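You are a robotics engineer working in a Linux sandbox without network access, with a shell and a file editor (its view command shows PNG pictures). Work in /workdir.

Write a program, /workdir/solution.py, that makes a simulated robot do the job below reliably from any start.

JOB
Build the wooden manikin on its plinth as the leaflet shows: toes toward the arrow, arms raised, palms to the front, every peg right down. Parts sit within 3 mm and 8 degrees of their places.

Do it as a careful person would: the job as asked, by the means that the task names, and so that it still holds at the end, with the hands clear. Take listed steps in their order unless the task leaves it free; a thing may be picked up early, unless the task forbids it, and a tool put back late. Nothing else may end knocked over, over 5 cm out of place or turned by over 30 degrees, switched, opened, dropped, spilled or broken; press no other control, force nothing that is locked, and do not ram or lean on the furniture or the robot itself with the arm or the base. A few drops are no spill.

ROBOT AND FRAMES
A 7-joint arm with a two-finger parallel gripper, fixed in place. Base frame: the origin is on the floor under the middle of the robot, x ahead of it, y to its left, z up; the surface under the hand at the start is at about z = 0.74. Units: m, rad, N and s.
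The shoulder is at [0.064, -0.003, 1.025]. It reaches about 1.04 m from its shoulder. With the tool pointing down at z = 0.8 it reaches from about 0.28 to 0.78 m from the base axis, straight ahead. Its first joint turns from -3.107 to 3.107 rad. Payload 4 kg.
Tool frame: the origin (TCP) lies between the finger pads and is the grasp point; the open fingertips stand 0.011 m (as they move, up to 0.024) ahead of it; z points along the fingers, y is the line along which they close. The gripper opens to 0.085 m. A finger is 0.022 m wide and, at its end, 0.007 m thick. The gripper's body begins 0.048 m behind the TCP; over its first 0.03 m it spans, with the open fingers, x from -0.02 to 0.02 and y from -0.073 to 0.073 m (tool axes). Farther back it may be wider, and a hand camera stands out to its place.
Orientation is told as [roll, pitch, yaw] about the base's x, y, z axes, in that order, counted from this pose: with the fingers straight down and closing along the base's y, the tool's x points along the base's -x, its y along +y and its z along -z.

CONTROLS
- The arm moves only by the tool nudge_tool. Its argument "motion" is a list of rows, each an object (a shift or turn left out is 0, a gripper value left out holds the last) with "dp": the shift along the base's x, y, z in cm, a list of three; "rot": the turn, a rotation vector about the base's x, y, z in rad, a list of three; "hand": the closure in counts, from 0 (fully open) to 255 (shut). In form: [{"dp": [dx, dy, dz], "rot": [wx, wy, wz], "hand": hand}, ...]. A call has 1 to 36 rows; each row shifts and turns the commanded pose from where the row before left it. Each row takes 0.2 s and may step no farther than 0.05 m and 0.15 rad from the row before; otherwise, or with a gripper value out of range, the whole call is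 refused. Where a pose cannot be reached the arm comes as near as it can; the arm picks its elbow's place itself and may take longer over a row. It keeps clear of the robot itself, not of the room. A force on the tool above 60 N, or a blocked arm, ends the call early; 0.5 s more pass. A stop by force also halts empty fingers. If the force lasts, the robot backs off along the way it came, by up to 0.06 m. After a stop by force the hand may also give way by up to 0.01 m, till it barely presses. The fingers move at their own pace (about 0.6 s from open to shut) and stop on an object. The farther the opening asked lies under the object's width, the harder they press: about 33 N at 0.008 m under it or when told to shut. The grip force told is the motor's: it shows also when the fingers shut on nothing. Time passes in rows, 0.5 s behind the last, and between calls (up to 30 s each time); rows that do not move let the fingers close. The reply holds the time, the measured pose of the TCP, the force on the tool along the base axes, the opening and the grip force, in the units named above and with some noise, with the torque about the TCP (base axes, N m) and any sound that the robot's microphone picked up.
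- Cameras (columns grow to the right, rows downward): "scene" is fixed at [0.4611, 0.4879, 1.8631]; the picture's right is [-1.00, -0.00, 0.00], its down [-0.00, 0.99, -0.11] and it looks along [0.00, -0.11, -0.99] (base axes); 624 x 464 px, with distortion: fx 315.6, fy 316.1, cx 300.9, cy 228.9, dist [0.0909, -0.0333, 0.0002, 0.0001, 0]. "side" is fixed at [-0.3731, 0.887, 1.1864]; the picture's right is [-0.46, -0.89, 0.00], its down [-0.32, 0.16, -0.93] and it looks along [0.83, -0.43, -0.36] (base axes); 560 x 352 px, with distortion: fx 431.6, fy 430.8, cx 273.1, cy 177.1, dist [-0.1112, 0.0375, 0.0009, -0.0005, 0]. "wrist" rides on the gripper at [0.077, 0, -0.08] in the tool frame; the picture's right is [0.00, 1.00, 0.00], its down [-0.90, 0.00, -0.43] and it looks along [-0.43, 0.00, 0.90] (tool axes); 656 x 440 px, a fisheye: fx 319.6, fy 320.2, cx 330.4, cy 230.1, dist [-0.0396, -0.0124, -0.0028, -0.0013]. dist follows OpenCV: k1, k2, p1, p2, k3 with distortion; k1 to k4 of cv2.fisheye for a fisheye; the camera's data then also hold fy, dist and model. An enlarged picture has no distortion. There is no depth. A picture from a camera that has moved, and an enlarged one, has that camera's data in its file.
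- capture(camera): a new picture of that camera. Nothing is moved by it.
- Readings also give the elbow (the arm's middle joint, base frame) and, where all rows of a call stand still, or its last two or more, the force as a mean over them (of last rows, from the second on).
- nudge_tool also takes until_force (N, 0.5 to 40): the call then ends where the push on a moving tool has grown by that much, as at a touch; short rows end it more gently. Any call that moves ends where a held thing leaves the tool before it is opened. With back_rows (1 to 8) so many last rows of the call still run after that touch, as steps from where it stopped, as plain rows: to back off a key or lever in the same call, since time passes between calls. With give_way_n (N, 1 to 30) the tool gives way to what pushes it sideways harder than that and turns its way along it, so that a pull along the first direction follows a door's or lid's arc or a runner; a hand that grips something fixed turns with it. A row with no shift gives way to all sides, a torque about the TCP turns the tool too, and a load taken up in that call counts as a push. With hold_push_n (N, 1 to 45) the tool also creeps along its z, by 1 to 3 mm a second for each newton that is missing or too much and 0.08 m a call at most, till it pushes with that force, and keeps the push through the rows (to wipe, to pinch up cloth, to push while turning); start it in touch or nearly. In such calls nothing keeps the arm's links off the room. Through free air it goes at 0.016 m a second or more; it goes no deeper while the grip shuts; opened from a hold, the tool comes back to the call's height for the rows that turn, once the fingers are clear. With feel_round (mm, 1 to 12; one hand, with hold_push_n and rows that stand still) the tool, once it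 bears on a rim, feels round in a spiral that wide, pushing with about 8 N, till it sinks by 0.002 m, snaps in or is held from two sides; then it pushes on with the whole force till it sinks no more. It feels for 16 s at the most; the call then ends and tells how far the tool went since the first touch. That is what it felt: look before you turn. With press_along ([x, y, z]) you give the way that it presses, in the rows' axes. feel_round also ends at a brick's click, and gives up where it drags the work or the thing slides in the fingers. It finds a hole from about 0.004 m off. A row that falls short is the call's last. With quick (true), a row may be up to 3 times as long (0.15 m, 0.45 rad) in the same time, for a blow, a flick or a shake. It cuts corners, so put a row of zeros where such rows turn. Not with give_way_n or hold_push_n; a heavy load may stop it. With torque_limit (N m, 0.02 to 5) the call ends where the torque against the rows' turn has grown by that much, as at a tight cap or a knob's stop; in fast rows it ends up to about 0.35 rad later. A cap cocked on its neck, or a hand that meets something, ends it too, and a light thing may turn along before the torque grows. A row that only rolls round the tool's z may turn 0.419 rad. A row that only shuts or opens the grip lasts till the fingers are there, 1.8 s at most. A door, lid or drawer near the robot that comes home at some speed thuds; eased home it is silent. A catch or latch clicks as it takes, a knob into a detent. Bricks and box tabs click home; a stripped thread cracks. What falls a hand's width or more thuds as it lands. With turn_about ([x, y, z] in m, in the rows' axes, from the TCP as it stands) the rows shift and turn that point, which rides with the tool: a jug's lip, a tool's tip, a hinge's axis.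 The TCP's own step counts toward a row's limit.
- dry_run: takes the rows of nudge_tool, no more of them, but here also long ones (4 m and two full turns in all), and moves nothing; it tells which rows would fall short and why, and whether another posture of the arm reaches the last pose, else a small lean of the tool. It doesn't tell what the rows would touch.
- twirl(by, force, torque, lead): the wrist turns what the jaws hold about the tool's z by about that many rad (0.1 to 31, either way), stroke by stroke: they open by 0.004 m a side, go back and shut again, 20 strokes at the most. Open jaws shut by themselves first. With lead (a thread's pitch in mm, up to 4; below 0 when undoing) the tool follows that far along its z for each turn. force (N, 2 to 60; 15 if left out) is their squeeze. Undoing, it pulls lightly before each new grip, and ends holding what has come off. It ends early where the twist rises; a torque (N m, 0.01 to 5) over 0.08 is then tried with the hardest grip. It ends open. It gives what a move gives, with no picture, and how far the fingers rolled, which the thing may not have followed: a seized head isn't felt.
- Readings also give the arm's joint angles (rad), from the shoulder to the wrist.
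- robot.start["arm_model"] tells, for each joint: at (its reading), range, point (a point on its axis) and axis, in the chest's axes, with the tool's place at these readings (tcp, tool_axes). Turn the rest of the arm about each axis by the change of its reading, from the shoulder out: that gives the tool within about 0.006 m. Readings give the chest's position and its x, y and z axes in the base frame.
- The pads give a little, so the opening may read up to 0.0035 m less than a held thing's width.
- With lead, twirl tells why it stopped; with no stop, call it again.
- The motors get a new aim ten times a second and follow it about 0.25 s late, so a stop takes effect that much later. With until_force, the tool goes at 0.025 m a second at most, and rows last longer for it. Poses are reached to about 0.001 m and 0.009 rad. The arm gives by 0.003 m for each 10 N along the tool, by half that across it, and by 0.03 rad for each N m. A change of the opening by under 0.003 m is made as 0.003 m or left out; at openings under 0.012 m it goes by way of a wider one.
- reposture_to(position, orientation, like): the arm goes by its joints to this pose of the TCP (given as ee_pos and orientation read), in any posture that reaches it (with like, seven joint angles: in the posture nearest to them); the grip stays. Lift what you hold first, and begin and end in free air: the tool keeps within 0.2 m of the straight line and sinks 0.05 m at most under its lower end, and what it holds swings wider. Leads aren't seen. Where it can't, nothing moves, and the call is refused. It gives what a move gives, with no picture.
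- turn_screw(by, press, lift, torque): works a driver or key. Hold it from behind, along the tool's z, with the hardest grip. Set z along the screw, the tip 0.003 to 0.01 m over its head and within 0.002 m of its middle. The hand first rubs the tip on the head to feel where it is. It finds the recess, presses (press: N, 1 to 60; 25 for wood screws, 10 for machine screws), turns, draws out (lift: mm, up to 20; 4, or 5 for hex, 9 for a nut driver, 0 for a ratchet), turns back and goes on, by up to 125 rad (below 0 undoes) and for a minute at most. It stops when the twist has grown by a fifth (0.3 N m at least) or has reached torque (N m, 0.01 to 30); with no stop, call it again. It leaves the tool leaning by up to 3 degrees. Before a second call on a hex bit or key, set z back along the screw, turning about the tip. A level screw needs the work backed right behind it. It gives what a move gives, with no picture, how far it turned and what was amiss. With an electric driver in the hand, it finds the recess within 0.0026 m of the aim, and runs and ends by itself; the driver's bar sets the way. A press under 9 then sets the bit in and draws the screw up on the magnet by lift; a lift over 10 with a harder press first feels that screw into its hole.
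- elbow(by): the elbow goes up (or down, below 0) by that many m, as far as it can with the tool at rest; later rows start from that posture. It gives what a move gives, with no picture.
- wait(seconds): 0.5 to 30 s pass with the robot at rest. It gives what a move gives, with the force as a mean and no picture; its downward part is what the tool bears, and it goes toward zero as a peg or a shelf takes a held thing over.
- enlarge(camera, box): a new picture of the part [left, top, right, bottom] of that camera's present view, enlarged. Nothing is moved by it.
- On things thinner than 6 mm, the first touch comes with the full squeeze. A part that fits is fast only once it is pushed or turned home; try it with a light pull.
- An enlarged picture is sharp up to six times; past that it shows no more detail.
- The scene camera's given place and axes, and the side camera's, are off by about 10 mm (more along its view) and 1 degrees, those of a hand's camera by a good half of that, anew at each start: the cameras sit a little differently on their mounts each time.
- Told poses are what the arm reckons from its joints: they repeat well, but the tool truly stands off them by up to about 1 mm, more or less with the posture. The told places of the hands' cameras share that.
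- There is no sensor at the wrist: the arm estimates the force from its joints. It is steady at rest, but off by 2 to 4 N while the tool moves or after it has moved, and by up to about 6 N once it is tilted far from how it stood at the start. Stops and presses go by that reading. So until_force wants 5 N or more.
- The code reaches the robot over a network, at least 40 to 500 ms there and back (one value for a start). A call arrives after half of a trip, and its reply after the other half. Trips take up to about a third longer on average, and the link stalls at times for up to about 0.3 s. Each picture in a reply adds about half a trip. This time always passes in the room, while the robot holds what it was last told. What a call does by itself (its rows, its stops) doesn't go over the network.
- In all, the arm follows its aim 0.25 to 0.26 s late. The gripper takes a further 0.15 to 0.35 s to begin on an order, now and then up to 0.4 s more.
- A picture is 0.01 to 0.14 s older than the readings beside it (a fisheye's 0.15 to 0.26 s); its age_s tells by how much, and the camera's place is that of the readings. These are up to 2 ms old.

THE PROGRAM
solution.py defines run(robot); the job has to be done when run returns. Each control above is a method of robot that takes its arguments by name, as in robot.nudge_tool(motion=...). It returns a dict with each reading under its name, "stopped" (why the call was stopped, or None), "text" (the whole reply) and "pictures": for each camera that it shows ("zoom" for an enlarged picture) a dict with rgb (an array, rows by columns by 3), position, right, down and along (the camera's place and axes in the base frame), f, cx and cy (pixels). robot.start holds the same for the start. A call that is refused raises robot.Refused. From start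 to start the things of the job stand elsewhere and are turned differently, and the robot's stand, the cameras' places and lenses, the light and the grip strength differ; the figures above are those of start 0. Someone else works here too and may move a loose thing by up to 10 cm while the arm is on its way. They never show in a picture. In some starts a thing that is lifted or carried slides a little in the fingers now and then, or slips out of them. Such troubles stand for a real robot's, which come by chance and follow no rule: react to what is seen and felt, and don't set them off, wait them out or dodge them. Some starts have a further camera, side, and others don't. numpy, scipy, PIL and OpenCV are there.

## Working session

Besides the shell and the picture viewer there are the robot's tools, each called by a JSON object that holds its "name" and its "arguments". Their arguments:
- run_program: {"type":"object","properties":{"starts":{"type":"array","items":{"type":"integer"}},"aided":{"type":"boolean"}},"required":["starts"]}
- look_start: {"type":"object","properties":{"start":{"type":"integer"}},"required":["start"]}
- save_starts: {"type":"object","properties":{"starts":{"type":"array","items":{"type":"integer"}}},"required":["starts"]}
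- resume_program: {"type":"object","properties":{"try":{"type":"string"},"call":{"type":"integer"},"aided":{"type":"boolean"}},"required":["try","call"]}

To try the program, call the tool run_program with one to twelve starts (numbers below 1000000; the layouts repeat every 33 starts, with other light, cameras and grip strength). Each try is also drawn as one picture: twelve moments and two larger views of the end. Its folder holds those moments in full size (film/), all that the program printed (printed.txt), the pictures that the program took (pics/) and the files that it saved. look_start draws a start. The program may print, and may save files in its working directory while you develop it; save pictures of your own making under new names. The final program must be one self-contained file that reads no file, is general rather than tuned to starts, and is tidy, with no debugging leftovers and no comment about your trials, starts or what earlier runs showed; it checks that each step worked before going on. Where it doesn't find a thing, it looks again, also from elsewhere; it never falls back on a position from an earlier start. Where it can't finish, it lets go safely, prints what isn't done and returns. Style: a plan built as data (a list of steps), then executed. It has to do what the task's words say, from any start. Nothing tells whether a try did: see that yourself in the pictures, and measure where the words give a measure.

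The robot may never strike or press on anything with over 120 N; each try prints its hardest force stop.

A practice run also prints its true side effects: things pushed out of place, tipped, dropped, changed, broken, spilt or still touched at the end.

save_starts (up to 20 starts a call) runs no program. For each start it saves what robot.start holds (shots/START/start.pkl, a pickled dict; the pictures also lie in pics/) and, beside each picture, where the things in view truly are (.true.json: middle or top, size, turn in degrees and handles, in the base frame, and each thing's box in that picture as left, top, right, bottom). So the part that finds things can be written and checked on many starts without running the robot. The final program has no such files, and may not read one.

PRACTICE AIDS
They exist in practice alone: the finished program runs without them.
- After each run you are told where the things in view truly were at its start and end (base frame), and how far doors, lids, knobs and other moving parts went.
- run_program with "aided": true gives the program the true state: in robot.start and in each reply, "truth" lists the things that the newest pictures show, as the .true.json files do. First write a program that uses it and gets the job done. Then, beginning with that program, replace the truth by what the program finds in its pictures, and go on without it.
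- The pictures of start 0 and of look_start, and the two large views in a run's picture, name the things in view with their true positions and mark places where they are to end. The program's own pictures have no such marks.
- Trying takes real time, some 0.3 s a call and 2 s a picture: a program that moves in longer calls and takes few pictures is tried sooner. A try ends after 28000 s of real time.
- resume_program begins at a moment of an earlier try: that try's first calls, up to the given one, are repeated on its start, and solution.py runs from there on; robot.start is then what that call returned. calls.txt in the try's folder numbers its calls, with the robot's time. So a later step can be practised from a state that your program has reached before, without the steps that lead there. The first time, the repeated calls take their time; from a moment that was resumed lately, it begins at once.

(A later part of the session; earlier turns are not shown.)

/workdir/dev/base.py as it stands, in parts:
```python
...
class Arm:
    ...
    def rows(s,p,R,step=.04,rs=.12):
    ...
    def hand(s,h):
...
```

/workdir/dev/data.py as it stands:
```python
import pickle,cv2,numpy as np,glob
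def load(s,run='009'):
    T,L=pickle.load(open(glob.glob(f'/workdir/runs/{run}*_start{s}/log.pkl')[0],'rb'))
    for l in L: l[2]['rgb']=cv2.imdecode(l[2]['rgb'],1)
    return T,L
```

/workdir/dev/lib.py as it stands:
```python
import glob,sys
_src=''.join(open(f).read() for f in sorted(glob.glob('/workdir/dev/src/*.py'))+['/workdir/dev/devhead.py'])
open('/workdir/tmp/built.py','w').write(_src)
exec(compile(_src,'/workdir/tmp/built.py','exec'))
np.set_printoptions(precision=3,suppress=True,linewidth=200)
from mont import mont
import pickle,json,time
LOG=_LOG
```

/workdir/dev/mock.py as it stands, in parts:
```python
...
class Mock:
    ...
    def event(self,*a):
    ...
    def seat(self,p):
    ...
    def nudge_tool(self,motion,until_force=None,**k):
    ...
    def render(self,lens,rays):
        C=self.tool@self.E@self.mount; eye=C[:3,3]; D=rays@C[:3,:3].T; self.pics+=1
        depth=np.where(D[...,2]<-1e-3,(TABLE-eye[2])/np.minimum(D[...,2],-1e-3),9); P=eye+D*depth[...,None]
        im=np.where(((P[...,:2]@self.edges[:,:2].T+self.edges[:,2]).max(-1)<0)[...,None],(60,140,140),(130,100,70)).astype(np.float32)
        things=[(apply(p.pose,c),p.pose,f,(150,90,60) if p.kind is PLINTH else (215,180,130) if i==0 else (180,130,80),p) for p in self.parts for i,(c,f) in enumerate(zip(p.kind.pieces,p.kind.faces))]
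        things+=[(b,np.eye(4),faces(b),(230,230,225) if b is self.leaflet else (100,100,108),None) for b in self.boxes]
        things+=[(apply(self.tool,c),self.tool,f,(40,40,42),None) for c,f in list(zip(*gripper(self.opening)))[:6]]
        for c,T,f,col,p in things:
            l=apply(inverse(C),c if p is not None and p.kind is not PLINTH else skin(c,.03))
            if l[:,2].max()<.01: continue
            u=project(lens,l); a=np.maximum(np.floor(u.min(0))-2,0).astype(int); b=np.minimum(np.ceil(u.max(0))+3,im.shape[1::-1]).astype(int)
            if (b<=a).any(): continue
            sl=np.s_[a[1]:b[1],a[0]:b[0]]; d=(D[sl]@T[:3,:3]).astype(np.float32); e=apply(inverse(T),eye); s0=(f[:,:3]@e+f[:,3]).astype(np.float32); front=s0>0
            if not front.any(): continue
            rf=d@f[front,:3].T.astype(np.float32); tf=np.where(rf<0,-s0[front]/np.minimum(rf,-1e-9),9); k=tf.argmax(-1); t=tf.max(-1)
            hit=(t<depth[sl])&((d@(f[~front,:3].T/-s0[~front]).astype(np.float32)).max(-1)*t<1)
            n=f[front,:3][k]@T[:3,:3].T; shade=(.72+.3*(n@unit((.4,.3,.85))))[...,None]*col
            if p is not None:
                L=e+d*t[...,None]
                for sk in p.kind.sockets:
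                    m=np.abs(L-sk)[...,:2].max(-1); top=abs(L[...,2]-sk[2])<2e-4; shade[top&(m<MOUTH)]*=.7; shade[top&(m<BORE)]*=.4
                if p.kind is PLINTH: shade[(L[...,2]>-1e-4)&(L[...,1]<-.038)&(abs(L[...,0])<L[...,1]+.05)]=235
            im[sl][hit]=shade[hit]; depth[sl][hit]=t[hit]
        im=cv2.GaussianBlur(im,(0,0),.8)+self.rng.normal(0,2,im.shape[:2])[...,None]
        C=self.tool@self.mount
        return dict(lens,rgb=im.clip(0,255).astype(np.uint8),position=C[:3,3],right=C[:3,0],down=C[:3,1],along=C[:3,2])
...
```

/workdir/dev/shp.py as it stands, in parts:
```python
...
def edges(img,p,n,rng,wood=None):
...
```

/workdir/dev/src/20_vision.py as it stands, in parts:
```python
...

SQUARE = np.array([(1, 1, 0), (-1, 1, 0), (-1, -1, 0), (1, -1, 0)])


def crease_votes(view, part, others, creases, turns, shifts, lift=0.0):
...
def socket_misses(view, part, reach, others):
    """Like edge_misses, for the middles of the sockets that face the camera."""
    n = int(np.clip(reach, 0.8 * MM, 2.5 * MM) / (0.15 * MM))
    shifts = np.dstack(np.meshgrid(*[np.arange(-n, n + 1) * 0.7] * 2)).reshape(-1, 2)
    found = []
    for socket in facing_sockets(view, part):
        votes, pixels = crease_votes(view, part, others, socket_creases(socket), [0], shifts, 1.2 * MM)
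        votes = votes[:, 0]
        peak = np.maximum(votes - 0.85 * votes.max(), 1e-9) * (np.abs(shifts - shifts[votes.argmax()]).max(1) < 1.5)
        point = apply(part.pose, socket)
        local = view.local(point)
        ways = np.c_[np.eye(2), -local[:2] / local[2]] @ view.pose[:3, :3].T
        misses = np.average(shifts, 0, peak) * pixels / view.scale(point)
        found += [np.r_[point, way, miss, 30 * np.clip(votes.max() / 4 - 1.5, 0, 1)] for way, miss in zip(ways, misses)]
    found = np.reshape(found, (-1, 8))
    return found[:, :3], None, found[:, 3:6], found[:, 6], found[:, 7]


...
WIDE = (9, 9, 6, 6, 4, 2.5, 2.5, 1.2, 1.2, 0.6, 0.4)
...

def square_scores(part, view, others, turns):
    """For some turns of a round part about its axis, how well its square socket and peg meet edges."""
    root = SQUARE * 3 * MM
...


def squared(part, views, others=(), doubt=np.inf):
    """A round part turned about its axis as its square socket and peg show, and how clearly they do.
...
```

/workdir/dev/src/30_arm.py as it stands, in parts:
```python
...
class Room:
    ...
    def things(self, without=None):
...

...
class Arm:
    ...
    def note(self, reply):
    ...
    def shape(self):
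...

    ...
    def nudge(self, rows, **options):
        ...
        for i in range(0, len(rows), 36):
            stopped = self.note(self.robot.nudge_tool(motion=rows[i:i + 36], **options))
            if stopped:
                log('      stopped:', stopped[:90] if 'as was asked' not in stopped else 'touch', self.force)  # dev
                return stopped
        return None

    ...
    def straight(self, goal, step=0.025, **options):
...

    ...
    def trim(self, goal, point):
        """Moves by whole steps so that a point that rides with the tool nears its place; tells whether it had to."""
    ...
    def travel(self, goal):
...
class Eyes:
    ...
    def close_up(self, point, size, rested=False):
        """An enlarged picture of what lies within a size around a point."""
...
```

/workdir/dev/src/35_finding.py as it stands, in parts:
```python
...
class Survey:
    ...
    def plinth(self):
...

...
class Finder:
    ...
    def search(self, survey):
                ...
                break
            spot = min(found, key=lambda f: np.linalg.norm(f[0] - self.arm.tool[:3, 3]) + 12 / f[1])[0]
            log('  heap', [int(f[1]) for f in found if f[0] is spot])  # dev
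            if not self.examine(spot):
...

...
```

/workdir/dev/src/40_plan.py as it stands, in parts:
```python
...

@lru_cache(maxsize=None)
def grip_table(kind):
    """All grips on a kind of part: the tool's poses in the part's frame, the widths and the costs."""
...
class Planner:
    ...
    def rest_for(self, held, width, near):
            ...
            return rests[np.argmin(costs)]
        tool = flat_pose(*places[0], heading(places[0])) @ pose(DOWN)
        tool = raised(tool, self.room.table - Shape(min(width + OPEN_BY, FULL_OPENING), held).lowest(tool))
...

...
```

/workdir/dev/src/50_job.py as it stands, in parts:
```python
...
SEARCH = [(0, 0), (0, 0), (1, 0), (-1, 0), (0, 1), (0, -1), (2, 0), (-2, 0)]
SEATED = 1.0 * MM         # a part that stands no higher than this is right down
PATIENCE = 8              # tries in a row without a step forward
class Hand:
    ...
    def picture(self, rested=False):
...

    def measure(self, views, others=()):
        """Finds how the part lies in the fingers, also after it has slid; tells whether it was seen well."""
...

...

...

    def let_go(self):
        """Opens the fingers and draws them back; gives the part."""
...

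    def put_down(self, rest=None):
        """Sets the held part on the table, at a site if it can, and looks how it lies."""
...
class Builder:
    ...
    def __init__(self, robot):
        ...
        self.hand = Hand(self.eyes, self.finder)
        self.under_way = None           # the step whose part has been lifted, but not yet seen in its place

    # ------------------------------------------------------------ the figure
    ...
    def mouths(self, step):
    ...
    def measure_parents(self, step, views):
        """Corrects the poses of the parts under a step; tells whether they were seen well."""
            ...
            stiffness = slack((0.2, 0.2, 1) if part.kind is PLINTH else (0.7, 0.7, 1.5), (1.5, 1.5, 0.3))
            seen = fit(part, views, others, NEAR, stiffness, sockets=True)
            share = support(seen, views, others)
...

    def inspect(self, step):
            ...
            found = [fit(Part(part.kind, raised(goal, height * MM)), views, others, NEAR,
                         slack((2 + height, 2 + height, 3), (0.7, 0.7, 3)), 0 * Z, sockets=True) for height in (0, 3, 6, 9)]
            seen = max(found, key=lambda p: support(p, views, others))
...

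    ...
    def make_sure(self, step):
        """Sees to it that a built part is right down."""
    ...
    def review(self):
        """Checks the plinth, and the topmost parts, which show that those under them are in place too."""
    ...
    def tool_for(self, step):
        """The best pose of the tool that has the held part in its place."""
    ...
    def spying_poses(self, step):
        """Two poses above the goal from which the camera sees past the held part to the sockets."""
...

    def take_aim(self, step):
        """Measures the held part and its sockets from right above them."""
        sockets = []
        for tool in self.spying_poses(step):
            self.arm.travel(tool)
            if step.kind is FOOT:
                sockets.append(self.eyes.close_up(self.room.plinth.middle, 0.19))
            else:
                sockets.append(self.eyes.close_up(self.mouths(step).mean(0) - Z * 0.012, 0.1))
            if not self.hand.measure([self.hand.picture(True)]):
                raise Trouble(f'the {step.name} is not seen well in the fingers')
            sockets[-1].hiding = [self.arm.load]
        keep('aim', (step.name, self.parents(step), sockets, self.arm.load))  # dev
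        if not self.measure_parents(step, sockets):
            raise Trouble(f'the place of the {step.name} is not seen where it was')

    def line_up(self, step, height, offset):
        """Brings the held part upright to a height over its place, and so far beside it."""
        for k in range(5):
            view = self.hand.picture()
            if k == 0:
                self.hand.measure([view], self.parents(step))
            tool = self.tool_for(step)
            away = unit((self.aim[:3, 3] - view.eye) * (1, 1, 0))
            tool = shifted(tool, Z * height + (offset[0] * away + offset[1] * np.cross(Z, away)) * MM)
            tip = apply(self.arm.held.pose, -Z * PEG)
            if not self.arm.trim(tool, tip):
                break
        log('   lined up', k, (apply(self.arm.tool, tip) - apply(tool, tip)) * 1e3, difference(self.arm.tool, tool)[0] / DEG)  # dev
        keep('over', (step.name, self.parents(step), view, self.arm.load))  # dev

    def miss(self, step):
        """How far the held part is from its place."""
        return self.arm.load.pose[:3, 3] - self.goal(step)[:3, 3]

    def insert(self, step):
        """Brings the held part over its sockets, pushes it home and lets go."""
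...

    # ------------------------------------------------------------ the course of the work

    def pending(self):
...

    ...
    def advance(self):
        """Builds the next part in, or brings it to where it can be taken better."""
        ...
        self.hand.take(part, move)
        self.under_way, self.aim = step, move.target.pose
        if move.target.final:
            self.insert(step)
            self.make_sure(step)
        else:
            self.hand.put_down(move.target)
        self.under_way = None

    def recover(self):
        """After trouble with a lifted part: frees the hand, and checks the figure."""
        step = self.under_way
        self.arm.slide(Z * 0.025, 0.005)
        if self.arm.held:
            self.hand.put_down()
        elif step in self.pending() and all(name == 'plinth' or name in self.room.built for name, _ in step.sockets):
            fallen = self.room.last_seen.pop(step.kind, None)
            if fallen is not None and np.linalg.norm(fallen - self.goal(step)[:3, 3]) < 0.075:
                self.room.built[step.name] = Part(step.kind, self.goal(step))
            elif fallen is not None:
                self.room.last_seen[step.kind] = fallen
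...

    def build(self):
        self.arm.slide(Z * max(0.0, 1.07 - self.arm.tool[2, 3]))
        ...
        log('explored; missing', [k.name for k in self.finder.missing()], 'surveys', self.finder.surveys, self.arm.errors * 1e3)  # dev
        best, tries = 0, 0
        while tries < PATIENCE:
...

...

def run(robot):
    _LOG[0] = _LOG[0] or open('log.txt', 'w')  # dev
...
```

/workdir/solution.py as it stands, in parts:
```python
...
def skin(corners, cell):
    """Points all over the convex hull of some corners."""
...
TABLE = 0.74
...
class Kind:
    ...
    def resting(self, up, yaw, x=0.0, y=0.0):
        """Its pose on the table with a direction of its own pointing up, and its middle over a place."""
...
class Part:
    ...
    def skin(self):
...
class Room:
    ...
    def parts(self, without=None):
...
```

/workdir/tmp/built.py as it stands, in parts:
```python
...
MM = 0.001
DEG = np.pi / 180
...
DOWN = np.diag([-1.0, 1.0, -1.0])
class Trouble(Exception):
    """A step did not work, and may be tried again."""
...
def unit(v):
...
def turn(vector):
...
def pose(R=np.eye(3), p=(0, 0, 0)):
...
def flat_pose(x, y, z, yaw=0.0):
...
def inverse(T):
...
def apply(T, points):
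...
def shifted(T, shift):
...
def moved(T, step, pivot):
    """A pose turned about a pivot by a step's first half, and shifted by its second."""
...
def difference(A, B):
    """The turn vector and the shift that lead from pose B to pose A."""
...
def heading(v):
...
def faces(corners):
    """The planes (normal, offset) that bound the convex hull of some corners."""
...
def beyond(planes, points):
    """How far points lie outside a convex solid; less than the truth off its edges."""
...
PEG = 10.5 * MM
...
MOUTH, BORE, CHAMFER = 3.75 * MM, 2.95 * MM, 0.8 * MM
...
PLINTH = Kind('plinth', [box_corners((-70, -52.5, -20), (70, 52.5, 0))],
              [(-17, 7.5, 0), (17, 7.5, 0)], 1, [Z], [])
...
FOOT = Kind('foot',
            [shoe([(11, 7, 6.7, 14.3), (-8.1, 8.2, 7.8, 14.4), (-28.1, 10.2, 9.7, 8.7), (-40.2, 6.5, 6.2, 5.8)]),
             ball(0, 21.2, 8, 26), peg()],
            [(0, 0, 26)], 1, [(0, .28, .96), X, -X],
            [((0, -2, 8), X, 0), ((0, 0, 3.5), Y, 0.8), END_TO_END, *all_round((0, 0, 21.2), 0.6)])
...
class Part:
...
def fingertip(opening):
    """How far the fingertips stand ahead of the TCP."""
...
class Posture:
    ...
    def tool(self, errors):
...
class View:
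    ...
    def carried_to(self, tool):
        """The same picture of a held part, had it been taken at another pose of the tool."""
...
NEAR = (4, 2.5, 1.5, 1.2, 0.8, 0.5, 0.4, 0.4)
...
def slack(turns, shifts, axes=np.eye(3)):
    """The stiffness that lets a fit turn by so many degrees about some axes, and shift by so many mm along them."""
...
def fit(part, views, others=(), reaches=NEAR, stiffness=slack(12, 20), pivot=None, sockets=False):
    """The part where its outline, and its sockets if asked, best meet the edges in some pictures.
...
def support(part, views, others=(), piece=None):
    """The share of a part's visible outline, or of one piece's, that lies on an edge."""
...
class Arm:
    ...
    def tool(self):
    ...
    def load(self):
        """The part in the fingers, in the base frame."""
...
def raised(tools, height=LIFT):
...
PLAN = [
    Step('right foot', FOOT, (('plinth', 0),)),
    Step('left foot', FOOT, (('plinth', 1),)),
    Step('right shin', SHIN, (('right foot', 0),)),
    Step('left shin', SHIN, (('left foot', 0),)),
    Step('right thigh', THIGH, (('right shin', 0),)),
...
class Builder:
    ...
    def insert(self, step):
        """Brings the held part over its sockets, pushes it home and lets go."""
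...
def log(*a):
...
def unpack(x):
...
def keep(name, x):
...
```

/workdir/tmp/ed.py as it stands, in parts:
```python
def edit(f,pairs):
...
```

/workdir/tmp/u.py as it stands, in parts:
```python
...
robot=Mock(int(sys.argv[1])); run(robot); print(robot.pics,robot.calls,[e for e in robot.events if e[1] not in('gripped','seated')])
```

View /workdir/tmp/a.png

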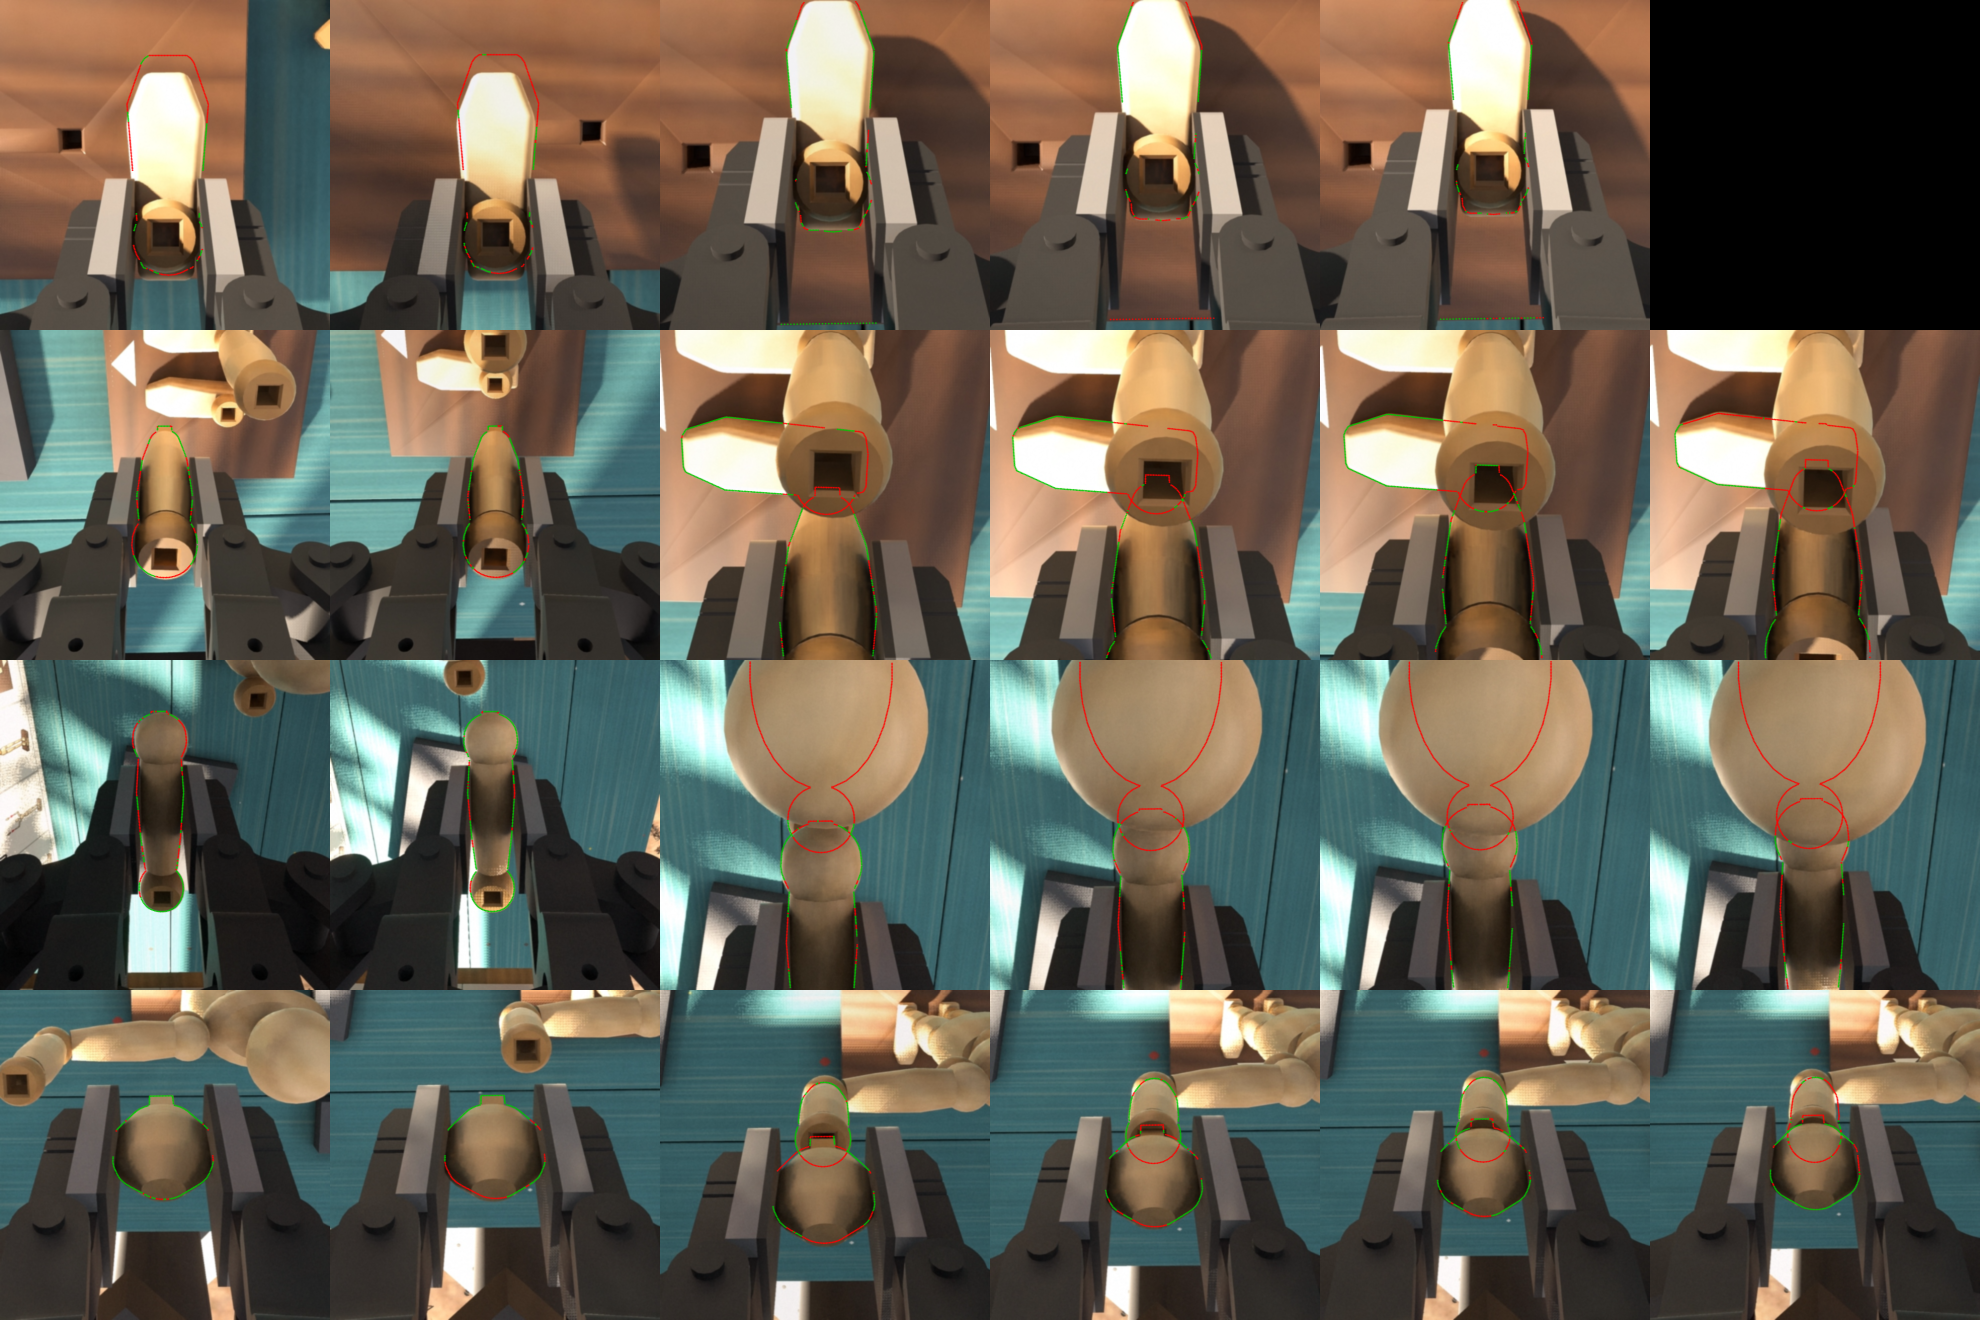

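```bash
cd /workdir; cat > tmp/h3.py <<'E'
import os; os.environ['OMP_NUM_THREADS']=os.environ['OPENBLAS_NUM_THREADS']='1'
import sys; sys.path.insert(0,'/workdir/dev')
from dv import *
import glob
for s in sys.argv[1:]:
  R=unpack(pickle.load(open(f'/workdir/rooms/{s}.pkl','rb'))); built={'plinth':R['plinth']}
  for f,g in zip(sorted(glob.glob(f'/workdir/runs/016_start{s}/*insert.pkl'))[(s=='9')*0:],sorted(glob.glob(f'/workdir/runs/016_start{s}/*sits.pkl'))):
    name,seen,views=unpack(pickle.load(open(g,'rb')))
    for f in sorted(glob.glob(f'/workdir/runs/016_start{s}/*insert.pkl')):
        if f<g: last=f
    _,parents,*_=unpack(pickle.load(open(last,'rb')))
    st=next(x for x in PLAN if x.name==name)
    for (n,_),p in zip(st.sockets,parents): built[n]=p
    out=[]
    for sk in (False,True):
        ps=[fit(p,views,[q for q in built.values() if q is not p]+[seen],NEAR,slack((.2,.2,1) if p.kind is PLINTH else (.7,.7,1.5),(1.5,1.5,.3)),sockets=sk) for p in parents]
        m=np.mean([apply(p.pose,p.kind.sockets[j]) for p,(_,j) in zip(ps,st.sockets)],0)
        goal=flat_pose(*m,heading(seen.pose[:3,0])); others=list(built.values())
        found=[fit(Part(seen.kind,raised(goal,h*MM)),views,others,NEAR,slack((2+h,2+h,3),(.7,.7,3)),0*Z,sockets=sk) for h in (0,3,6,9)]
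        b=max(found,key=lambda p:support(p,views,others)); sp,sh=difference(b.pose,goal)
        out.append('%s %s %.2f'%((sh*1e3).round(1),(sp/DEG).round(1),support(b,views,others)))
    built[name]=seen
    print(s,'%-16s'%name,'%-46s| %s'%tuple(out))
E
(python3 tmp/h3.py 4 0 > tmp/h4.txt & python3 tmp/h3.py 9 3 > tmp/h9.txt; wait); cat tmp/h4.txt tmp/h9.txt
cat > tmp/h4.py <<'E'
import sys; sys.path.insert(0,'/workdir/dev')
from dv import *
name,parents,trail,sockets,in_hand=unpack(pickle.load(open('/workdir/runs/016_start4/k007_insert.pkl','rb')))
k=FOOT; tool=in_hand[-1].tool; views=[v.carried_to(tool) for v in in_hand]
before=Part(k,tool@inverse(in_hand[0].tool)@sockets[0][1].pose); pads=apply(tool,Z*(fingertip(views[0].opening)-.01)); pivot=apply(inverse(before.pose),pads)
for sk in (False,True):
  for swing in (0,-6,6,-13,13,-21,21):
    p=fit(Part(k,moved(before.pose,np.r_[tool[:3,1]*swing*DEG,0,0,0],pads)),views,(),NEAR,slack((2.5,8,4),(4,.6,4),tool[:3,:3]),pivot,sk)
    print(sk,swing,(apply(p.pose,pivot)-pads)@tool[:3,:3]*1e3,difference(p.pose,before.pose)[0]@tool[:3,:3]/DEG,'%.2f'%support(p,views))
E
python3 tmp/h4.py
```

```text
4 right foot       [-0.2  0.7  9.1] [-4.9 -2.2 -0.1] 0.37        | [0.3 1.  8.8] [-4.8  1.3  0.9] 0.30
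4 left foot        [-0.1  0.  -0. ] [0.5 0.2 0.1] 0.76           | [-0.1  0.   0. ] [ 0.4  0.1 -0.1] 0.76
4 right shin       [-0.3 -0.1 -1.6] [ 0.  -0.8 -0.6] 0.34        | [-0.3 -0.1 -1.6] [ 0.  -0.8 -0.6] 0.34
4 left shin        [-0.1 -0.3  0.2] [-0.3  0.2  0.1] 0.87        | [-0.1 -0.3  0.3] [-0.4  0.3  0.1] 0.87
4 right thigh      [ 0.6 -0.4 -4.9] [ 2.1 -0.1 -2.1] 0.69        | [ 0.5 -0.6 -5. ] [ 1.1 -0.  -1.6] 0.68
4 left thigh       [-0.1  0.1  0.1] [ 0.1  0.1 -0.8] 0.81        | [-0.1  0.2  0.1] [ 0.3  0.1 -0.4] 0.80
4 hips             [ 0.1  0.4 -0.2] [-0.2 -0.2 -0.5] 0.83        | [ 0.   0.5 -0.1] [ 0.  -0.1 -0.5] 0.82
4 chest            [0.2 0.1 0.3] [-0.  0.  0.] 0.85              | [0.2 0.2 0.3] [0.1 0.  0. ] 0.82
4 head             [-0.1 -0.   0. ] [-0.1  0.5 -0.3] 0.87        | [-0.1 -0.  -0. ] [-0.1  0.5 -0.4] 0.86
4 right upper arm  [0.2 0.2 0.1] [ 0.2  1.5 -0. ] 0.89           | [0.2 0.1 0.1] [-0.   1.4 -0. ] 0.89
4 left upper arm   [-0.1 -0.   0.1] [-0.1 -1.4  0. ] 0.93        | [-0.1 -0.   0.1] [-0.1 -1.3  0. ] 0.92
4 right forearm    [ 0.1 -0.2  0.3] [ 0.2  1.4 -0.1] 0.82        | [ 0.1 -0.2  0.5] [0.2 1.3 0.1] 0.80
4 left forearm     [0.1 0.3 0.3] [ 0.  -1.1  0.2] 0.75           | [0.1 0.3 0.1] [ 0.5 -1.2  0.2] 0.76
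4 right hand       [ 0.2 -0.1 -0.2] [0.2 1.6 0.1] 0.83           | [ 0.2 -0.1 -0.2] [0.2 1.6 0.1] 0.83
4 left hand        [-0.1 -0.  -0.2] [ 0.2 -1.3  0.3] 0.86        | [-0.1 -0.  -0.2] [ 0.2 -1.3  0.3] 0.86
0 right foot       [-0.3  0.4  0.4] [-0.  -0.2 -0. ] 0.83        | [-0.3  0.4  0.4] [ 0.1 -0.2  0.1] 0.82
0 left foot        [ 0.2 -0.   0.3] [ 0.1 -0.2  0. ] 0.86        | [ 0.2 -0.1  0.3] [ 0.  -0.2  0. ] 0.86
0 right shin       [ 0.1 -0.1 -0.1] [0.1 0.2 0.2] 0.91           | [ 0.1 -0.1 -0. ] [ 0.1 -0.  -0.1] 0.90
0 left shin        [-0.   0.1  0. ] [-0.  -0.1  0.2] 0.86        | [-0.1  0.1  0.1] [ 0.  -0.   0.2] 0.85
0 right thigh      [-0.  -0.   0.1] [ 0.  -0.1  2. ] 0.88        | [0.  0.  0.2] [ 0.1 -0.2  2. ] 0.87
9 right foot       [-0.5  0.6  0.7] [ 0.1 -0.2  0.8] 0.62        | [-0.3  0.4  0.6] [-0.4 -0.9  1.2] 0.61
9 left foot        [ 0.4 -0.   0.3] [ 0.1 -0.1 -0. ] 0.79        | [ 0.4 -0.   0.3] [-0.1 -0.1 -0.1] 0.78
9 right shin       [-0.1  0.2 -0.3] [ 0.1 -0.1 -0.9] 0.82        | [-0.1  0.2 -0.3] [ 0.1 -0.1 -1.2] 0.82
9 left shin        [-0.   0.2  0. ] [0.  0.3 1.6] 0.85           | [-0.   0.2  0.1] [0.1 0.3 1.7] 0.84
9 right thigh      [0.  0.1 0.1] [ 0.5  0.4 -1.6] 0.77           | [0.  0.1 0.1] [ 0.4  0.4 -1.5] 0.77
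9 left thigh       [ 0.2 -0.   0.2] [0.2 0.1 0.2] 0.77           | [ 0.3 -0.1  0.2] [0.1 0.  0.3] 0.77
9 hips             [ 0.1 -0.2 -0.4] [-0.1  0.1  0.1] 0.80        | [ 0.1 -0.2 -0.3] [-0.2  0.1 -0.1] 0.80
9 chest            [-0.1 -0.2 -0. ] [ 0.   0.3 -0. ] 0.89        | [-0.1 -0.2  0. ] [-0.   0.2 -0. ] 0.89
9 head             [-0.2  0.3 -0. ] [1.  0.9 0. ] 0.85           | [-0.3  0.3  0. ] [0.8 0.7 0. ] 0.85
9 right upper arm  [0.1 0.  0.6] [-1.2 -1.2  0.2] 0.82           | [ 0.  -0.   0.6] [-1.5 -0.7  0.5] 0.81
9 left upper arm   [ 0.1 -0.1 -0.1] [1.  1.1 0. ] 0.92           | [ 0.  -0.1 -0.1] [ 0.5  1.5 -0.2] 0.91
9 right forearm    [0.1 0.1 0. ] [-1.5 -0.7  0.4] 0.85           | [0.1 0.2 0.2] [-1.  -0.6  0.6] 0.82
9 left forearm     [-0.1 -0.  -0. ] [ 0.5  1.2 -0.2] 0.90        | [-0.1  0.  -0. ] [ 0.7  1.2 -0.3] 0.90
9 right hand       [0.  0.1 0.2] [-1.3 -0.9  0. ] 0.93           | [0.  0.1 0.2] [-1.3 -0.9  0. ] 0.93
9 left hand        [ 0.1 -0.2 -0.1] [ 1.2  1.4 -0.1] 0.88        | [ 0.1 -0.2 -0.1] [ 1.2  1.4 -0.1] 0.88
3 right foot       [ 0.1 -0.   0.2] [ 0.  -0.1  0. ] 0.93        | [ 0.1 -0.1  0.2] [-0.  -0.1 -0. ] 0.92
3 left foot        [-0.2 -0.1  0.3] [-0.3 -0.2  0. ] 0.93        | [-0.2 -0.1  0.2] [-0.2 -0.2  0. ] 0.93
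3 right shin       [-0.   0.  -0.2] [-0.   0.  -0.5] 0.92        | [-0.   0.  -0.2] [ 0.  -0.  -0.5] 0.92
3 left shin        [-0.  -0.4  0. ] [-0.4  0.2  0.5] 0.91        | [-0.  -0.4  0.1] [-0.2  0.1  0.3] 0.90
3 right thigh      [ 0.1 -0.  -0. ] [ 0.2 -0.1  1.5] 0.88        | [ 0.1  0.  -0. ] [ 0.2 -0.1  1.5] 0.88
False 0 [-2.207 -0.158 -0.066] [ 1.465 -6.69   0.928] 0.75
False -6 [-1.816 -0.219 -0.505] [ 0.66  -8.32  -0.002] 0.81
False 6 [-1.416 -0.042 -0.78 ] [-0.035  2.894 -1.668] 0.45
False -13 [-0.546 -0.116 -1.294] [  1.038 -11.148   0.151] 0.81
False 13 [-1.283 -0.067 -0.856] [-0.074  5.114 -1.492] 0.44
False -21 [ 0.108 -0.05  -0.477] [  1.855 -16.043   1.981] 0.54
False 21 [-0.801 -0.128 -0.957] [ 0.589 19.606  0.373] 0.30
True 0 [-2.261 -0.182 -0.021] [ 1.436 -6.689  0.933] 0.76
True -6 [ 1.453 -0.596 -2.237] [ -0.702 -15.378  -0.735] 0.80
True 6 [-1.773 -0.211 -0.525] [-0.228  4.032 -1.354] 0.44
True -13 [ 2.016 -0.6   -2.715] [ -0.696 -16.35   -0.737] 0.81
True 13 [-1.765 -0.325 -0.603] [-0.683 11.48  -0.739] 0.38
True -21 [ 1.925 -0.618 -2.6  ] [ -0.713 -16.369  -0.656] 0.81
True 21 [-1.    -0.443 -0.765] [-1.265 17.919 -0.281] 0.33
```

```bash
cd /workdir/tmp; cat > e1.py <<'E'
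from ed import edit
edit('20_vision.py',[
('''def square_scores(''','''def socket_support(part, views, others=()):
    """How well a part's sockets lie on sockets in some pictures (0 to 1)."""
    found = np.hstack([socket_misses(view, part, 1 * MM, others)[3:] for view in views])
    return np.sum(found[1] / SOCKET_WEIGHT * np.exp(-0.5 * (found[0] / (0.35 * MM)) ** 2)) / max(found.shape[1], 1)


def square_scores('''),
('30 * np.clip(votes.max() / 4 - 1.5, 0, 1)','SOCKET_WEIGHT * np.clip(votes.max() / 4 - 1.5, 0, 1)'),
('''(-1, -1, 0), (1, -1, 0)])
''','''(-1, -1, 0), (1, -1, 0)])
SOCKET_WEIGHT = 30        # a socket that is seen clearly counts as so many points of an outline
'''),
])
edit('50_job.py',[
(('    def measure(self, views, others=()):','    def let_go(self):'),'''    def seek(self, views):
        """Where the held part is seen: as it was thought to lie, close to that, and wherever it may have slid to.

        Each of the three comes with its merit.
        """
        tool, before, others = self.arm.tool, self.arm.load, self.room.things()
        pads = apply(tool, Z * (fingertip(self.arm.opening) - 0.01))

        def rated(part):
            return support(part, views, others) + 0.15 * socket_support(part, views, others), part

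        def fitted(swing, shift, reaches, turns, shifts):
            start = Part(before.kind, moved(before.pose, np.r_[tool[:3, 1] * swing * DEG, shift], pads))
            stiffness = slack(turns, shifts, tool[:3, :3])
            return rated(fit(start, views, others, reaches, stiffness, apply(inverse(before.pose), pads), sockets=True))

        found = [fitted(0, 0 * Z, NEAR[1:], (2, 3, 3), 0.5)]
        found += [fitted(swing, 0 * Z, NEAR, (2.5, 8, 4), (4, 0.6, 4)) for swing in (0, -6, 6, -13, 13, -21, 21)]
        if max(merit for merit, _ in found) < 0.62:
            found += [fitted(swing, shift, WIDE[1:], (5, 15, 6), (8, 1, 8)) for swing in np.arange(-5, 6) * 11
                      for shift in (0 * Z, -0.008 * Z, 0.008 * tool[:3, 2])]
        for m, p in (rated(before), found[0], max(found, key=lambda f: f[0])): log('      seek', (apply(p.pose, apply(inverse(before.pose), pads)) - pads) @ tool[:3, :3] * 1e3, difference(p.pose, before.pose)[0] @ tool[:3, :3] / DEG, '%.2f' % m)  # dev
        return rated(before), found[0], max(found, key=lambda f: f[0])

    def measure(self, views):
        """Finds how the part lies in the fingers; tells whether it was seen well."""
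        views = [view.carried_to(self.arm.tool) for view in views]
        _, close, best = self.seek(views)
        merit, part = best if best[0] > close[0] + 0.06 else close
        if merit < 0.65 or merit > close[0]: keep('held', (part, views, self.arm.load))  # dev
        if merit > 0.4:
            turned_part, lead = squared(part, views, self.room.things(), 6 * DEG)
            self.arm.held = Part(part.kind, inverse(self.arm.tool) @ (turned_part if lead > 1 else part).pose)
        return merit > 0.4

    def has_slid(self, view):
        """Tells whether the part has clearly slid in the fingers, and if so notes how it lies now."""
        (unmoved, before), _, (merit, part) = self.seek([view])
        slide = np.linalg.norm(np.cross(part.skin - before.skin, unit(part.skin - view.eye)), axis=1).max()
        log('   slid? %.1f mm, %.2f -> %.2f' % (slide * 1e3, unmoved, merit))  # dev
        if slide < 1 * MM or merit < max(unmoved + 0.17, 0.55):
            return False
        self.arm.held = Part(part.kind, inverse(self.arm.tool) @ part.pose)
        return True

'''),
('''        self.under_way = None           # the step whose part has been lifted, but not yet seen in its place
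''','''        self.under_way = None           # the step whose part is being carried
        self.aim = None                 # the pose that it is carried to
'''),
('seen = fit(part, views, others, NEAR, stiffness, sockets=True)','seen = fit(part, views, others, NEAR, stiffness)'),
(', (0.7, 0.7, 3)), 0 * Z, sockets=True) for',', (0.7, 0.7, 3)), 0 * Z) for'),
(('    def take_aim(self, step):','    def miss(self, step):'),'''    def take_aim(self, step):
        """Measures the held part and its sockets from right above them, and brings its peg close to them."""
        sockets, held = [], []
        for tool in self.spying_poses(step):
            self.arm.travel(tool)
            if step.kind is FOOT:
                sockets.append(self.eyes.close_up(self.room.plinth.middle, 0.19))
            else:
                sockets.append(self.eyes.close_up(self.mouths(step).mean(0) - Z * 0.012, 0.1))
            held.append(self.hand.picture(True))
        keep('aim', (step.name, self.parents(step), sockets, held, self.arm.load, self.room.things()))  # dev
        if not self.hand.measure(held) and not self.hand.measure(held[1:]):
            raise Trouble(f'the {step.name} is not seen well in the fingers')
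        for view in sockets:
            view.hiding = [Part(step.kind, view.tool @ self.arm.held.pose)]
        if not self.measure_parents(step, sockets):
            raise Trouble(f'the place of the {step.name} is not seen where it was')
        self.arm.travel(raised(self.tool_for(step), 0.024))
        self.arm.straight(raised(self.tool_for(step), CLEAR), 0.005, until_force=6)

    def line_up(self, step, height, offset):
        """Brings the held part upright to a height over its place, and so far beside it; gives a last picture of it."""
        for _ in range(5):
            view, tool = self.hand.picture(), self.tool_for(step)
            away = unit((self.aim[:3, 3] - view.eye) * (1, 1, 0))
            tool = shifted(tool, Z * height + (offset[0] * away + offset[1] * np.cross(Z, away)) * MM)
            if not self.arm.trim(tool, apply(self.arm.held.pose, -Z * PEG)):
                tip = apply(self.arm.held.pose, -Z * PEG); log('   lined up', _, (apply(self.arm.tool, tip) - apply(tool, tip)) * 1e3, difference(self.arm.tool, tool)[0] / DEG)  # dev
                keep('over', (step.name, self.room.things(), view, self.arm.load))  # dev
                return view
        log('   not lined up')  # dev
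        return self.hand.picture()

'''),
(('    def insert(self, step):','    # ------------------------------------------------------------ the course'),'''    def push_home(self, step):
        """Pushes the lined-up part down, easing it where it sticks; tells whether it went in."""
        for force, enough in ((6, 2 * MM), (8, 3.5 * MM), (10, 5.5 * MM)):
            base = self.arm.force  # dev
            self.arm.slide(-Z * (self.miss(step)[2] + 2.5 * MM), 0.001, until_force=force)
            log('   down to %.1f' % (self.miss(step)[2] * 1e3), self.arm.force - base)  # dev
            view = self.hand.picture()
            self.hand.has_slid(view)
            keep('down', (step.name, self.room.things(), view, self.arm.load))  # dev
            miss = self.miss(step)
            log('   miss', miss * 1e3)  # dev
            if np.linalg.norm(miss[:2]) > 3 * MM or miss[2] > 7.5 * MM or self.arm.load.pose[2, 2] < np.cos(9 * DEG):
                return False
            if miss[2] < enough:
                return True
            self.line_up(step, miss[2] + 1 * MM, (0, 0))
        return False

    def insert(self, step):
        """Brings the held part over its sockets, pushes it home and lets go."""
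        measured = None
        for k, offset in enumerate(SEARCH):
            if k == 1 or self.arm.held is not measured:
                self.take_aim(step)
                if self.hand.has_slid(self.line_up(step, CLEAR, offset)):
                    self.arm.slide(Z * 0.01, 0.005)
                    self.take_aim(step)
                measured = self.arm.held
            self.line_up(step, CLEAR, offset)
            if self.push_home(step):
                self.under_way, self.room.built[step.name] = None, Part(step.kind, self.goal(step))
                self.hand.let_go()
                return
            self.arm.slide(Z * (CLEAR - self.miss(step)[2]), 0.002)
        raise Trouble(f'the {step.name} does not find its socket')

'''),
('''SEATED = 1.0 * MM ''','''CLEAR = PEG + 3 * MM      # how high over its place a part is lined up
SEATED = 1.0 * MM '''),
(('        self.under_way, self.aim = step, move.target.pose','    def build(self):'),'''        if move.target.final:
            self.under_way, self.aim = step, move.target.pose
            self.insert(step)
            self.make_sure(step)
        else:
            self.hand.put_down(move.target)

    def recover(self):
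        """After trouble: frees the hand, and checks the figure. A part that slipped over its place may be in it."""
        step, self.under_way = self.under_way, None
        self.arm.slide(Z * 0.025, 0.005, until_force=8)
        if self.arm.held:
            self.hand.put_down()
        elif step and np.linalg.norm(self.room.last_seen[step.kind] - self.goal(step)[:3, 3]) < 0.075:
            self.room.built[step.name] = Part(step.kind, self.goal(step))
        self.review()

'''),
(('        best, tries = 0, 0','def run(robot):'),'''        best, tries, troubled = 0, 0, False
        while tries < PATIENCE:
            try:
                if troubled:
                    self.recover()
                elif not self.pending():
                    self.review()
                troubled = False
                if not self.pending():
                    return
                self.advance()
            except Trouble as trouble:
                print('Trouble:', trouble)
                log('TROUBLE', trouble)  # dev
                troubled = True
            best, tries = (len(self.room.built), 0) if len(self.room.built) > best else (best, tries + 1)
        raise Trouble('there were too many tries in vain')

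    def withdraw(self):
        """Lets go of what is held, and takes the hand well away from the figure."""
        if self.arm.held:
            self.hand.put_down()
        if self.room.plinth:
            side = heading(self.room.plinth.middle)
            self.arm.travel(hanging(turn(Z * (side - np.copysign(0.7, side))) @ (0.5, 0, 1.1)))


'''),
])
edit('40_plan.py',[
('''@lru_cache(maxsize=None)
def grip_table''','''def hanging(point):
    """The tool pointing down at a point, with its camera on the side away from the robot."""
    return pose(turn(Z * (heading(point) + np.pi)) @ DOWN, point)


@lru_cache(maxsize=None)
def grip_table'''),
('tool = flat_pose(*places[0], heading(places[0])) @ pose(DOWN)','tool = hanging(places[0])'),
])
edit('30_arm.py',[
('''            stopped = self.note(self.robot.nudge_tool(motion=rows[i:i + 36], **options))
''','''            try:
                stopped = self.note(self.robot.nudge_tool(motion=rows[i:i + 36], **options))
            except self.robot.Refused as refusal:
                raise Trouble(f'a move was refused: {refusal}') from refusal
'''),
])
edit('35_finding.py',[
('''            spot = min(found, key=lambda f: np.linalg.norm(f[0] - self.arm.tool[:3, 3]) + 12 / f[1])[0]
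''','''            plinth = PLINTH.faces[0] @ inverse(shifted(self.room.plinth.pose, Z * 0.014))
            spot = min(found, key=lambda f: np.linalg.norm(f[0] - self.arm.tool[:3, 3]) + 12 / f[1]
                       + 2 * (beyond(plinth, f[0]) < 5 * MM))[0]
'''),
])
edit('/workdir/dev/mock.py',[
("shade[top&(m<MOUTH)]*=.7; shade[top&(m<BORE)]*=.4","shade[top&(m<MOUTH)]*=.7; m2=np.abs(L-d/np.minimum(d[...,2:],-1e-3)*CHAMFER-sk)[...,:2].max(-1); shade[top&(m<MOUTH)&(m2<BORE)]*=.4"),
])
E
python3 e1.py; cd ..; (timeout 570 python3 tmp/u.py 4 > tmp/u4.txt 2>&1 & timeout 570 python3 tmp/u.py 3 > tmp/u3.txt 2>&1; wait);  for f in tmp/u4.txt tmp/u3.txt; do grep -E "IK|HIT|TROUBLE|END|==|Error|explored|RIM" $f | cut -c1-170; tail -n 4 $f | cut -c1-200; done
```

```text
 277 explored; missing [] surveys 1 [ 0.56 -0.64  3.29  0.35 -1.62  0.91  0.19  0.04 -0.04 -0.   -0.01]
 277 == left foot cost 1.03 final w 15.8 tilts 1 15 tcp [-0.    3.22 33.23]
 330 == right foot cost 1.16 final w 15.8 tilts 14 30 tcp [-0.    8.72 36.31]
 382 == right shin cost 0.00 final w 18.0 tilts 0 0 tcp [-0.   -0.   50.19]
 427 == left shin cost 0.00 final w 18.0 tilts 0 0 tcp [-0.    0.   50.19]
 481 == right thigh cost 1.37 final w 24.3 tilts 27 60 tcp [20.67 -0.05 43.53]
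 524 == left thigh cost 2.38 final w 24.3 tilts 57 30 tcp [14.19 -0.05 50.67]
 575 == hips cost 0.09 final w 36.0 tilts 0 0 tcp [ 0.    0.   19.12]
 620 == chest cost 0.00 final w 36.0 tilts 0 0 tcp [ 0.    0.   46.12]
 666 == head cost 0.15 final w 33.0 tilts 15 15 tcp [-2.86  0.77 43.55]
 709 == right upper arm cost 0.62 final w 16.2 tilts 1 0 tcp [19.    0.   30.44]
 766 == left upper arm cost 0.45 final w 16.2 tilts 3 0 tcp [19.    0.   30.44]
 813 == right forearm cost 0.06 final w 15.0 tilts 15 15 tcp [-1.61 -2.79 36.64]
 861 == left forearm cost 0.01 final w 15.0 tilts 0 0 tcp [-0.   -0.   37.07]
 905 == right hand cost 0.06 final w 11.4 tilts 15 15 tcp [ 3.24  0.   31.07]
 958 == left hand cost 0.02 final w 11.4 tilts 0 0 tcp [ 0.   0.  31.5]
1052 END [] cpu 164
1048    SITS head [-0.01 -0.11  0.04] [-0.14  0.02  0.06] 0.89
The manikin is built.
1052 END [] cpu 164
230 518 []
 250 explored; missing [] surveys 1 [ 0.66 -0.49  3.01  0.32 -1.6   0.97  0.15 -0.09  0.01  0.03 -0.09]
 250 == right foot cost 1.03 final w 15.8 tilts 14 30 tcp [-0.    6.22 31.98]
 292 == left foot cost 0.95 final w 15.8 tilts 2 15 tcp [-0.    4.52 38.06]
 336 == right shin cost 0.06 final w 18.0 tilts 15 15 tcp [-0.83  3.1  49.77]
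 378 == left shin cost 0.06 final w 18.0 tilts 0 0 tcp [ 0.    0.   50.19]
 424 == right thigh cost 2.25 final w 24.2 tilts 30 60 tcp [19.97  5.35 43.53]
 469 == left thigh cost 3.24 final w 20.8 tilts 20 75 tcp [18.93  5.07 64.95]
 529 == hips cost 0.09 final w 36.0 tilts 0 0 tcp [ 0.    0.   19.12]
 577 == chest cost 0.00 final w 36.0 tilts 0 0 tcp [ 0.    0.   46.12]
 629 == head cost 0.06 final w 33.0 tilts 15 15 tcp [ 0.77 -2.86 43.55]
 676 == right upper arm cost 0.62 final w 16.2 tilts 2 0 tcp [19.    0.   30.44]
 738 == left upper arm cost 0.42 final w 16.2 tilts 2 0 tcp [19.    0.   30.44]
 785 == right forearm cost 0.06 final w 15.0 tilts 15 15 tcp [ 0.84  3.12 36.64]
 831 == left forearm cost 0.00 final w 15.0 tilts 0 0 tcp [-0.    0.   37.07]
 885 == right hand cost 0.06 final w 11.4 tilts 15 15 tcp [ 3.24  0.   31.07]
 934 == left hand cost 0.09 final w 11.4 tilts 0 0 tcp [ 0.   0.  31.5]
1039 END [] cpu 178
1033    SITS head [-0.03 -0.06  0.04] [-0.14  0.08  0.06] 0.92
The manikin is built.
1039 END [] cpu 178
231 516 []
```

```bash
cd /workdir; cat > tmp/u2.py <<'E'
import os; os.environ['OMP_NUM_THREADS']=os.environ['OPENBLAS_NUM_THREADS']='1'
import sys; sys.path.insert(0,'/workdir/dev')
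from mock import *
cv2.setNumThreads(1)
LOG[0]=sys.stdout
robot=Mock(int(sys.argv[1])); mode=sys.argv[2]; rng=np.random.default_rng(int(sys.argv[3]) if len(sys.argv)>3 else 0)
last=[robot.tool[:3,3].copy()]; done=[0]
def free(m,p):
    pts=np.vstack([o.skin[::5] for o in m.parts if o is not p]+m.clouds)
    return cKDTree(pts[:,:2]).query(p.skin[::5,:2])[0].min()>.004 and (p.skin[:,:2]@m.edges[:,:2].T+m.edges[:,2]).max()<-.01
def figure(m):
    P=m.parts[0]; return [p for p in m.parts if np.linalg.norm((p.middle-P.middle)[:2])<.1 and (p is P or p.skin[:,2].min()>TABLE+.008) and (not m.held or p is not m.held[0])]
def hook(m):
    d=np.linalg.norm(m.tool[:3,3]-last[0]); last[0]=m.tool[:3,3].copy()
    if m.held and d>.01 and m.seat(m.held[0])[0] is None:
        p=m.held[0]
        if 's' in mode and rng.random()<.2:
            a=rng.uniform(-14,14); sh=rng.normal(0,1.5,3)*(1,0,1)
            m.held=(p,moved(m.held[1],np.r_[0,a*DEG,0,sh*MM],Z*.012)); p.pose=m.tool@m.held[1]; m.event('SLIDE',p.kind.name,round(a),sh)
        if 'd' in mode and rng.random()<.05:
            c=p.middle
            for k in range(500):
                p.pose=p.kind.resting(p.kind.rests[-1],rng.uniform(0,7),*(c[:2]+rng.normal(0,.02+k*.001,2)))
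                if free(m,p): break
            m.held=None; m.opening=0; m.event('DROP',p.kind.name,p.middle)
    if not m.held and d>.1 and m.t>300:
        if 'm' in mode and rng.random()<.1:
            ps=[p for p in m.parts if not any(p is q for q in figure(m))]
            if ps:
                p=ps[rng.integers(len(ps))]; c=p.middle; old=p.pose
                for k in range(200):
                    p.pose=p.kind.resting(p.kind.rests[-1],rng.uniform(0,7),*(c[:2]+rng.uniform(-.08,.08,2)))
                    if free(m,p): m.event('MOVE',p.kind.name,p.middle-c); break
                else: p.pose=old
        if 'p' in mode and rng.random()<.06 and m.tool[2,3]>1.0 or ('p' in mode and not done[0] and m.t>400):
            F=figure(m); P=m.parts[0]; pts=np.vstack([o.skin[::5] for o in m.parts if not any(o is q for q in F)]+m.clouds); done[0]=1
            for k in range(200):
                T=moved(np.eye(4),np.r_[0,0,rng.normal(0,.2),rng.uniform(-.07,.07,2),0],P.middle); sk=apply(T,P.skin[::9])
                if cKDTree(pts[:,:2]).query(sk[:,:2])[0].min()>.01 and (sk[:,:2]@m.edges[:,:2].T+m.edges[:,2]).max()<-.01 and .4<np.linalg.norm(sk.mean(0)[:2])<.68:
                    m.event('PLINTH',len(F),apply(T,P.middle)-P.middle)
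                    for q in F: q.pose=T@q.pose
                    break
robot.hook=hook
run(robot); print(robot.pics,robot.calls,[e[:3] for e in robot.events if e[1] not in('gripped','seated')])
E
(nohup sh -c 'python3 tmp/u2.py 4 s > tmp/ms.txt 2>&1; python3 tmp/u2.py 9 m > tmp/mm.txt 2>&1' >/dev/null 2>&1 &) ; (nohup sh -c 'python3 tmp/u2.py 0 d > tmp/md.txt 2>&1; python3 tmp/u2.py 3 p > tmp/mp.txt 2>&1' > /dev/null 2>&1 &); cat dev/src/*.py dev/devhead.py > solution.py; cp -r dev/src dev/src_017
```

```text
(no output)
```

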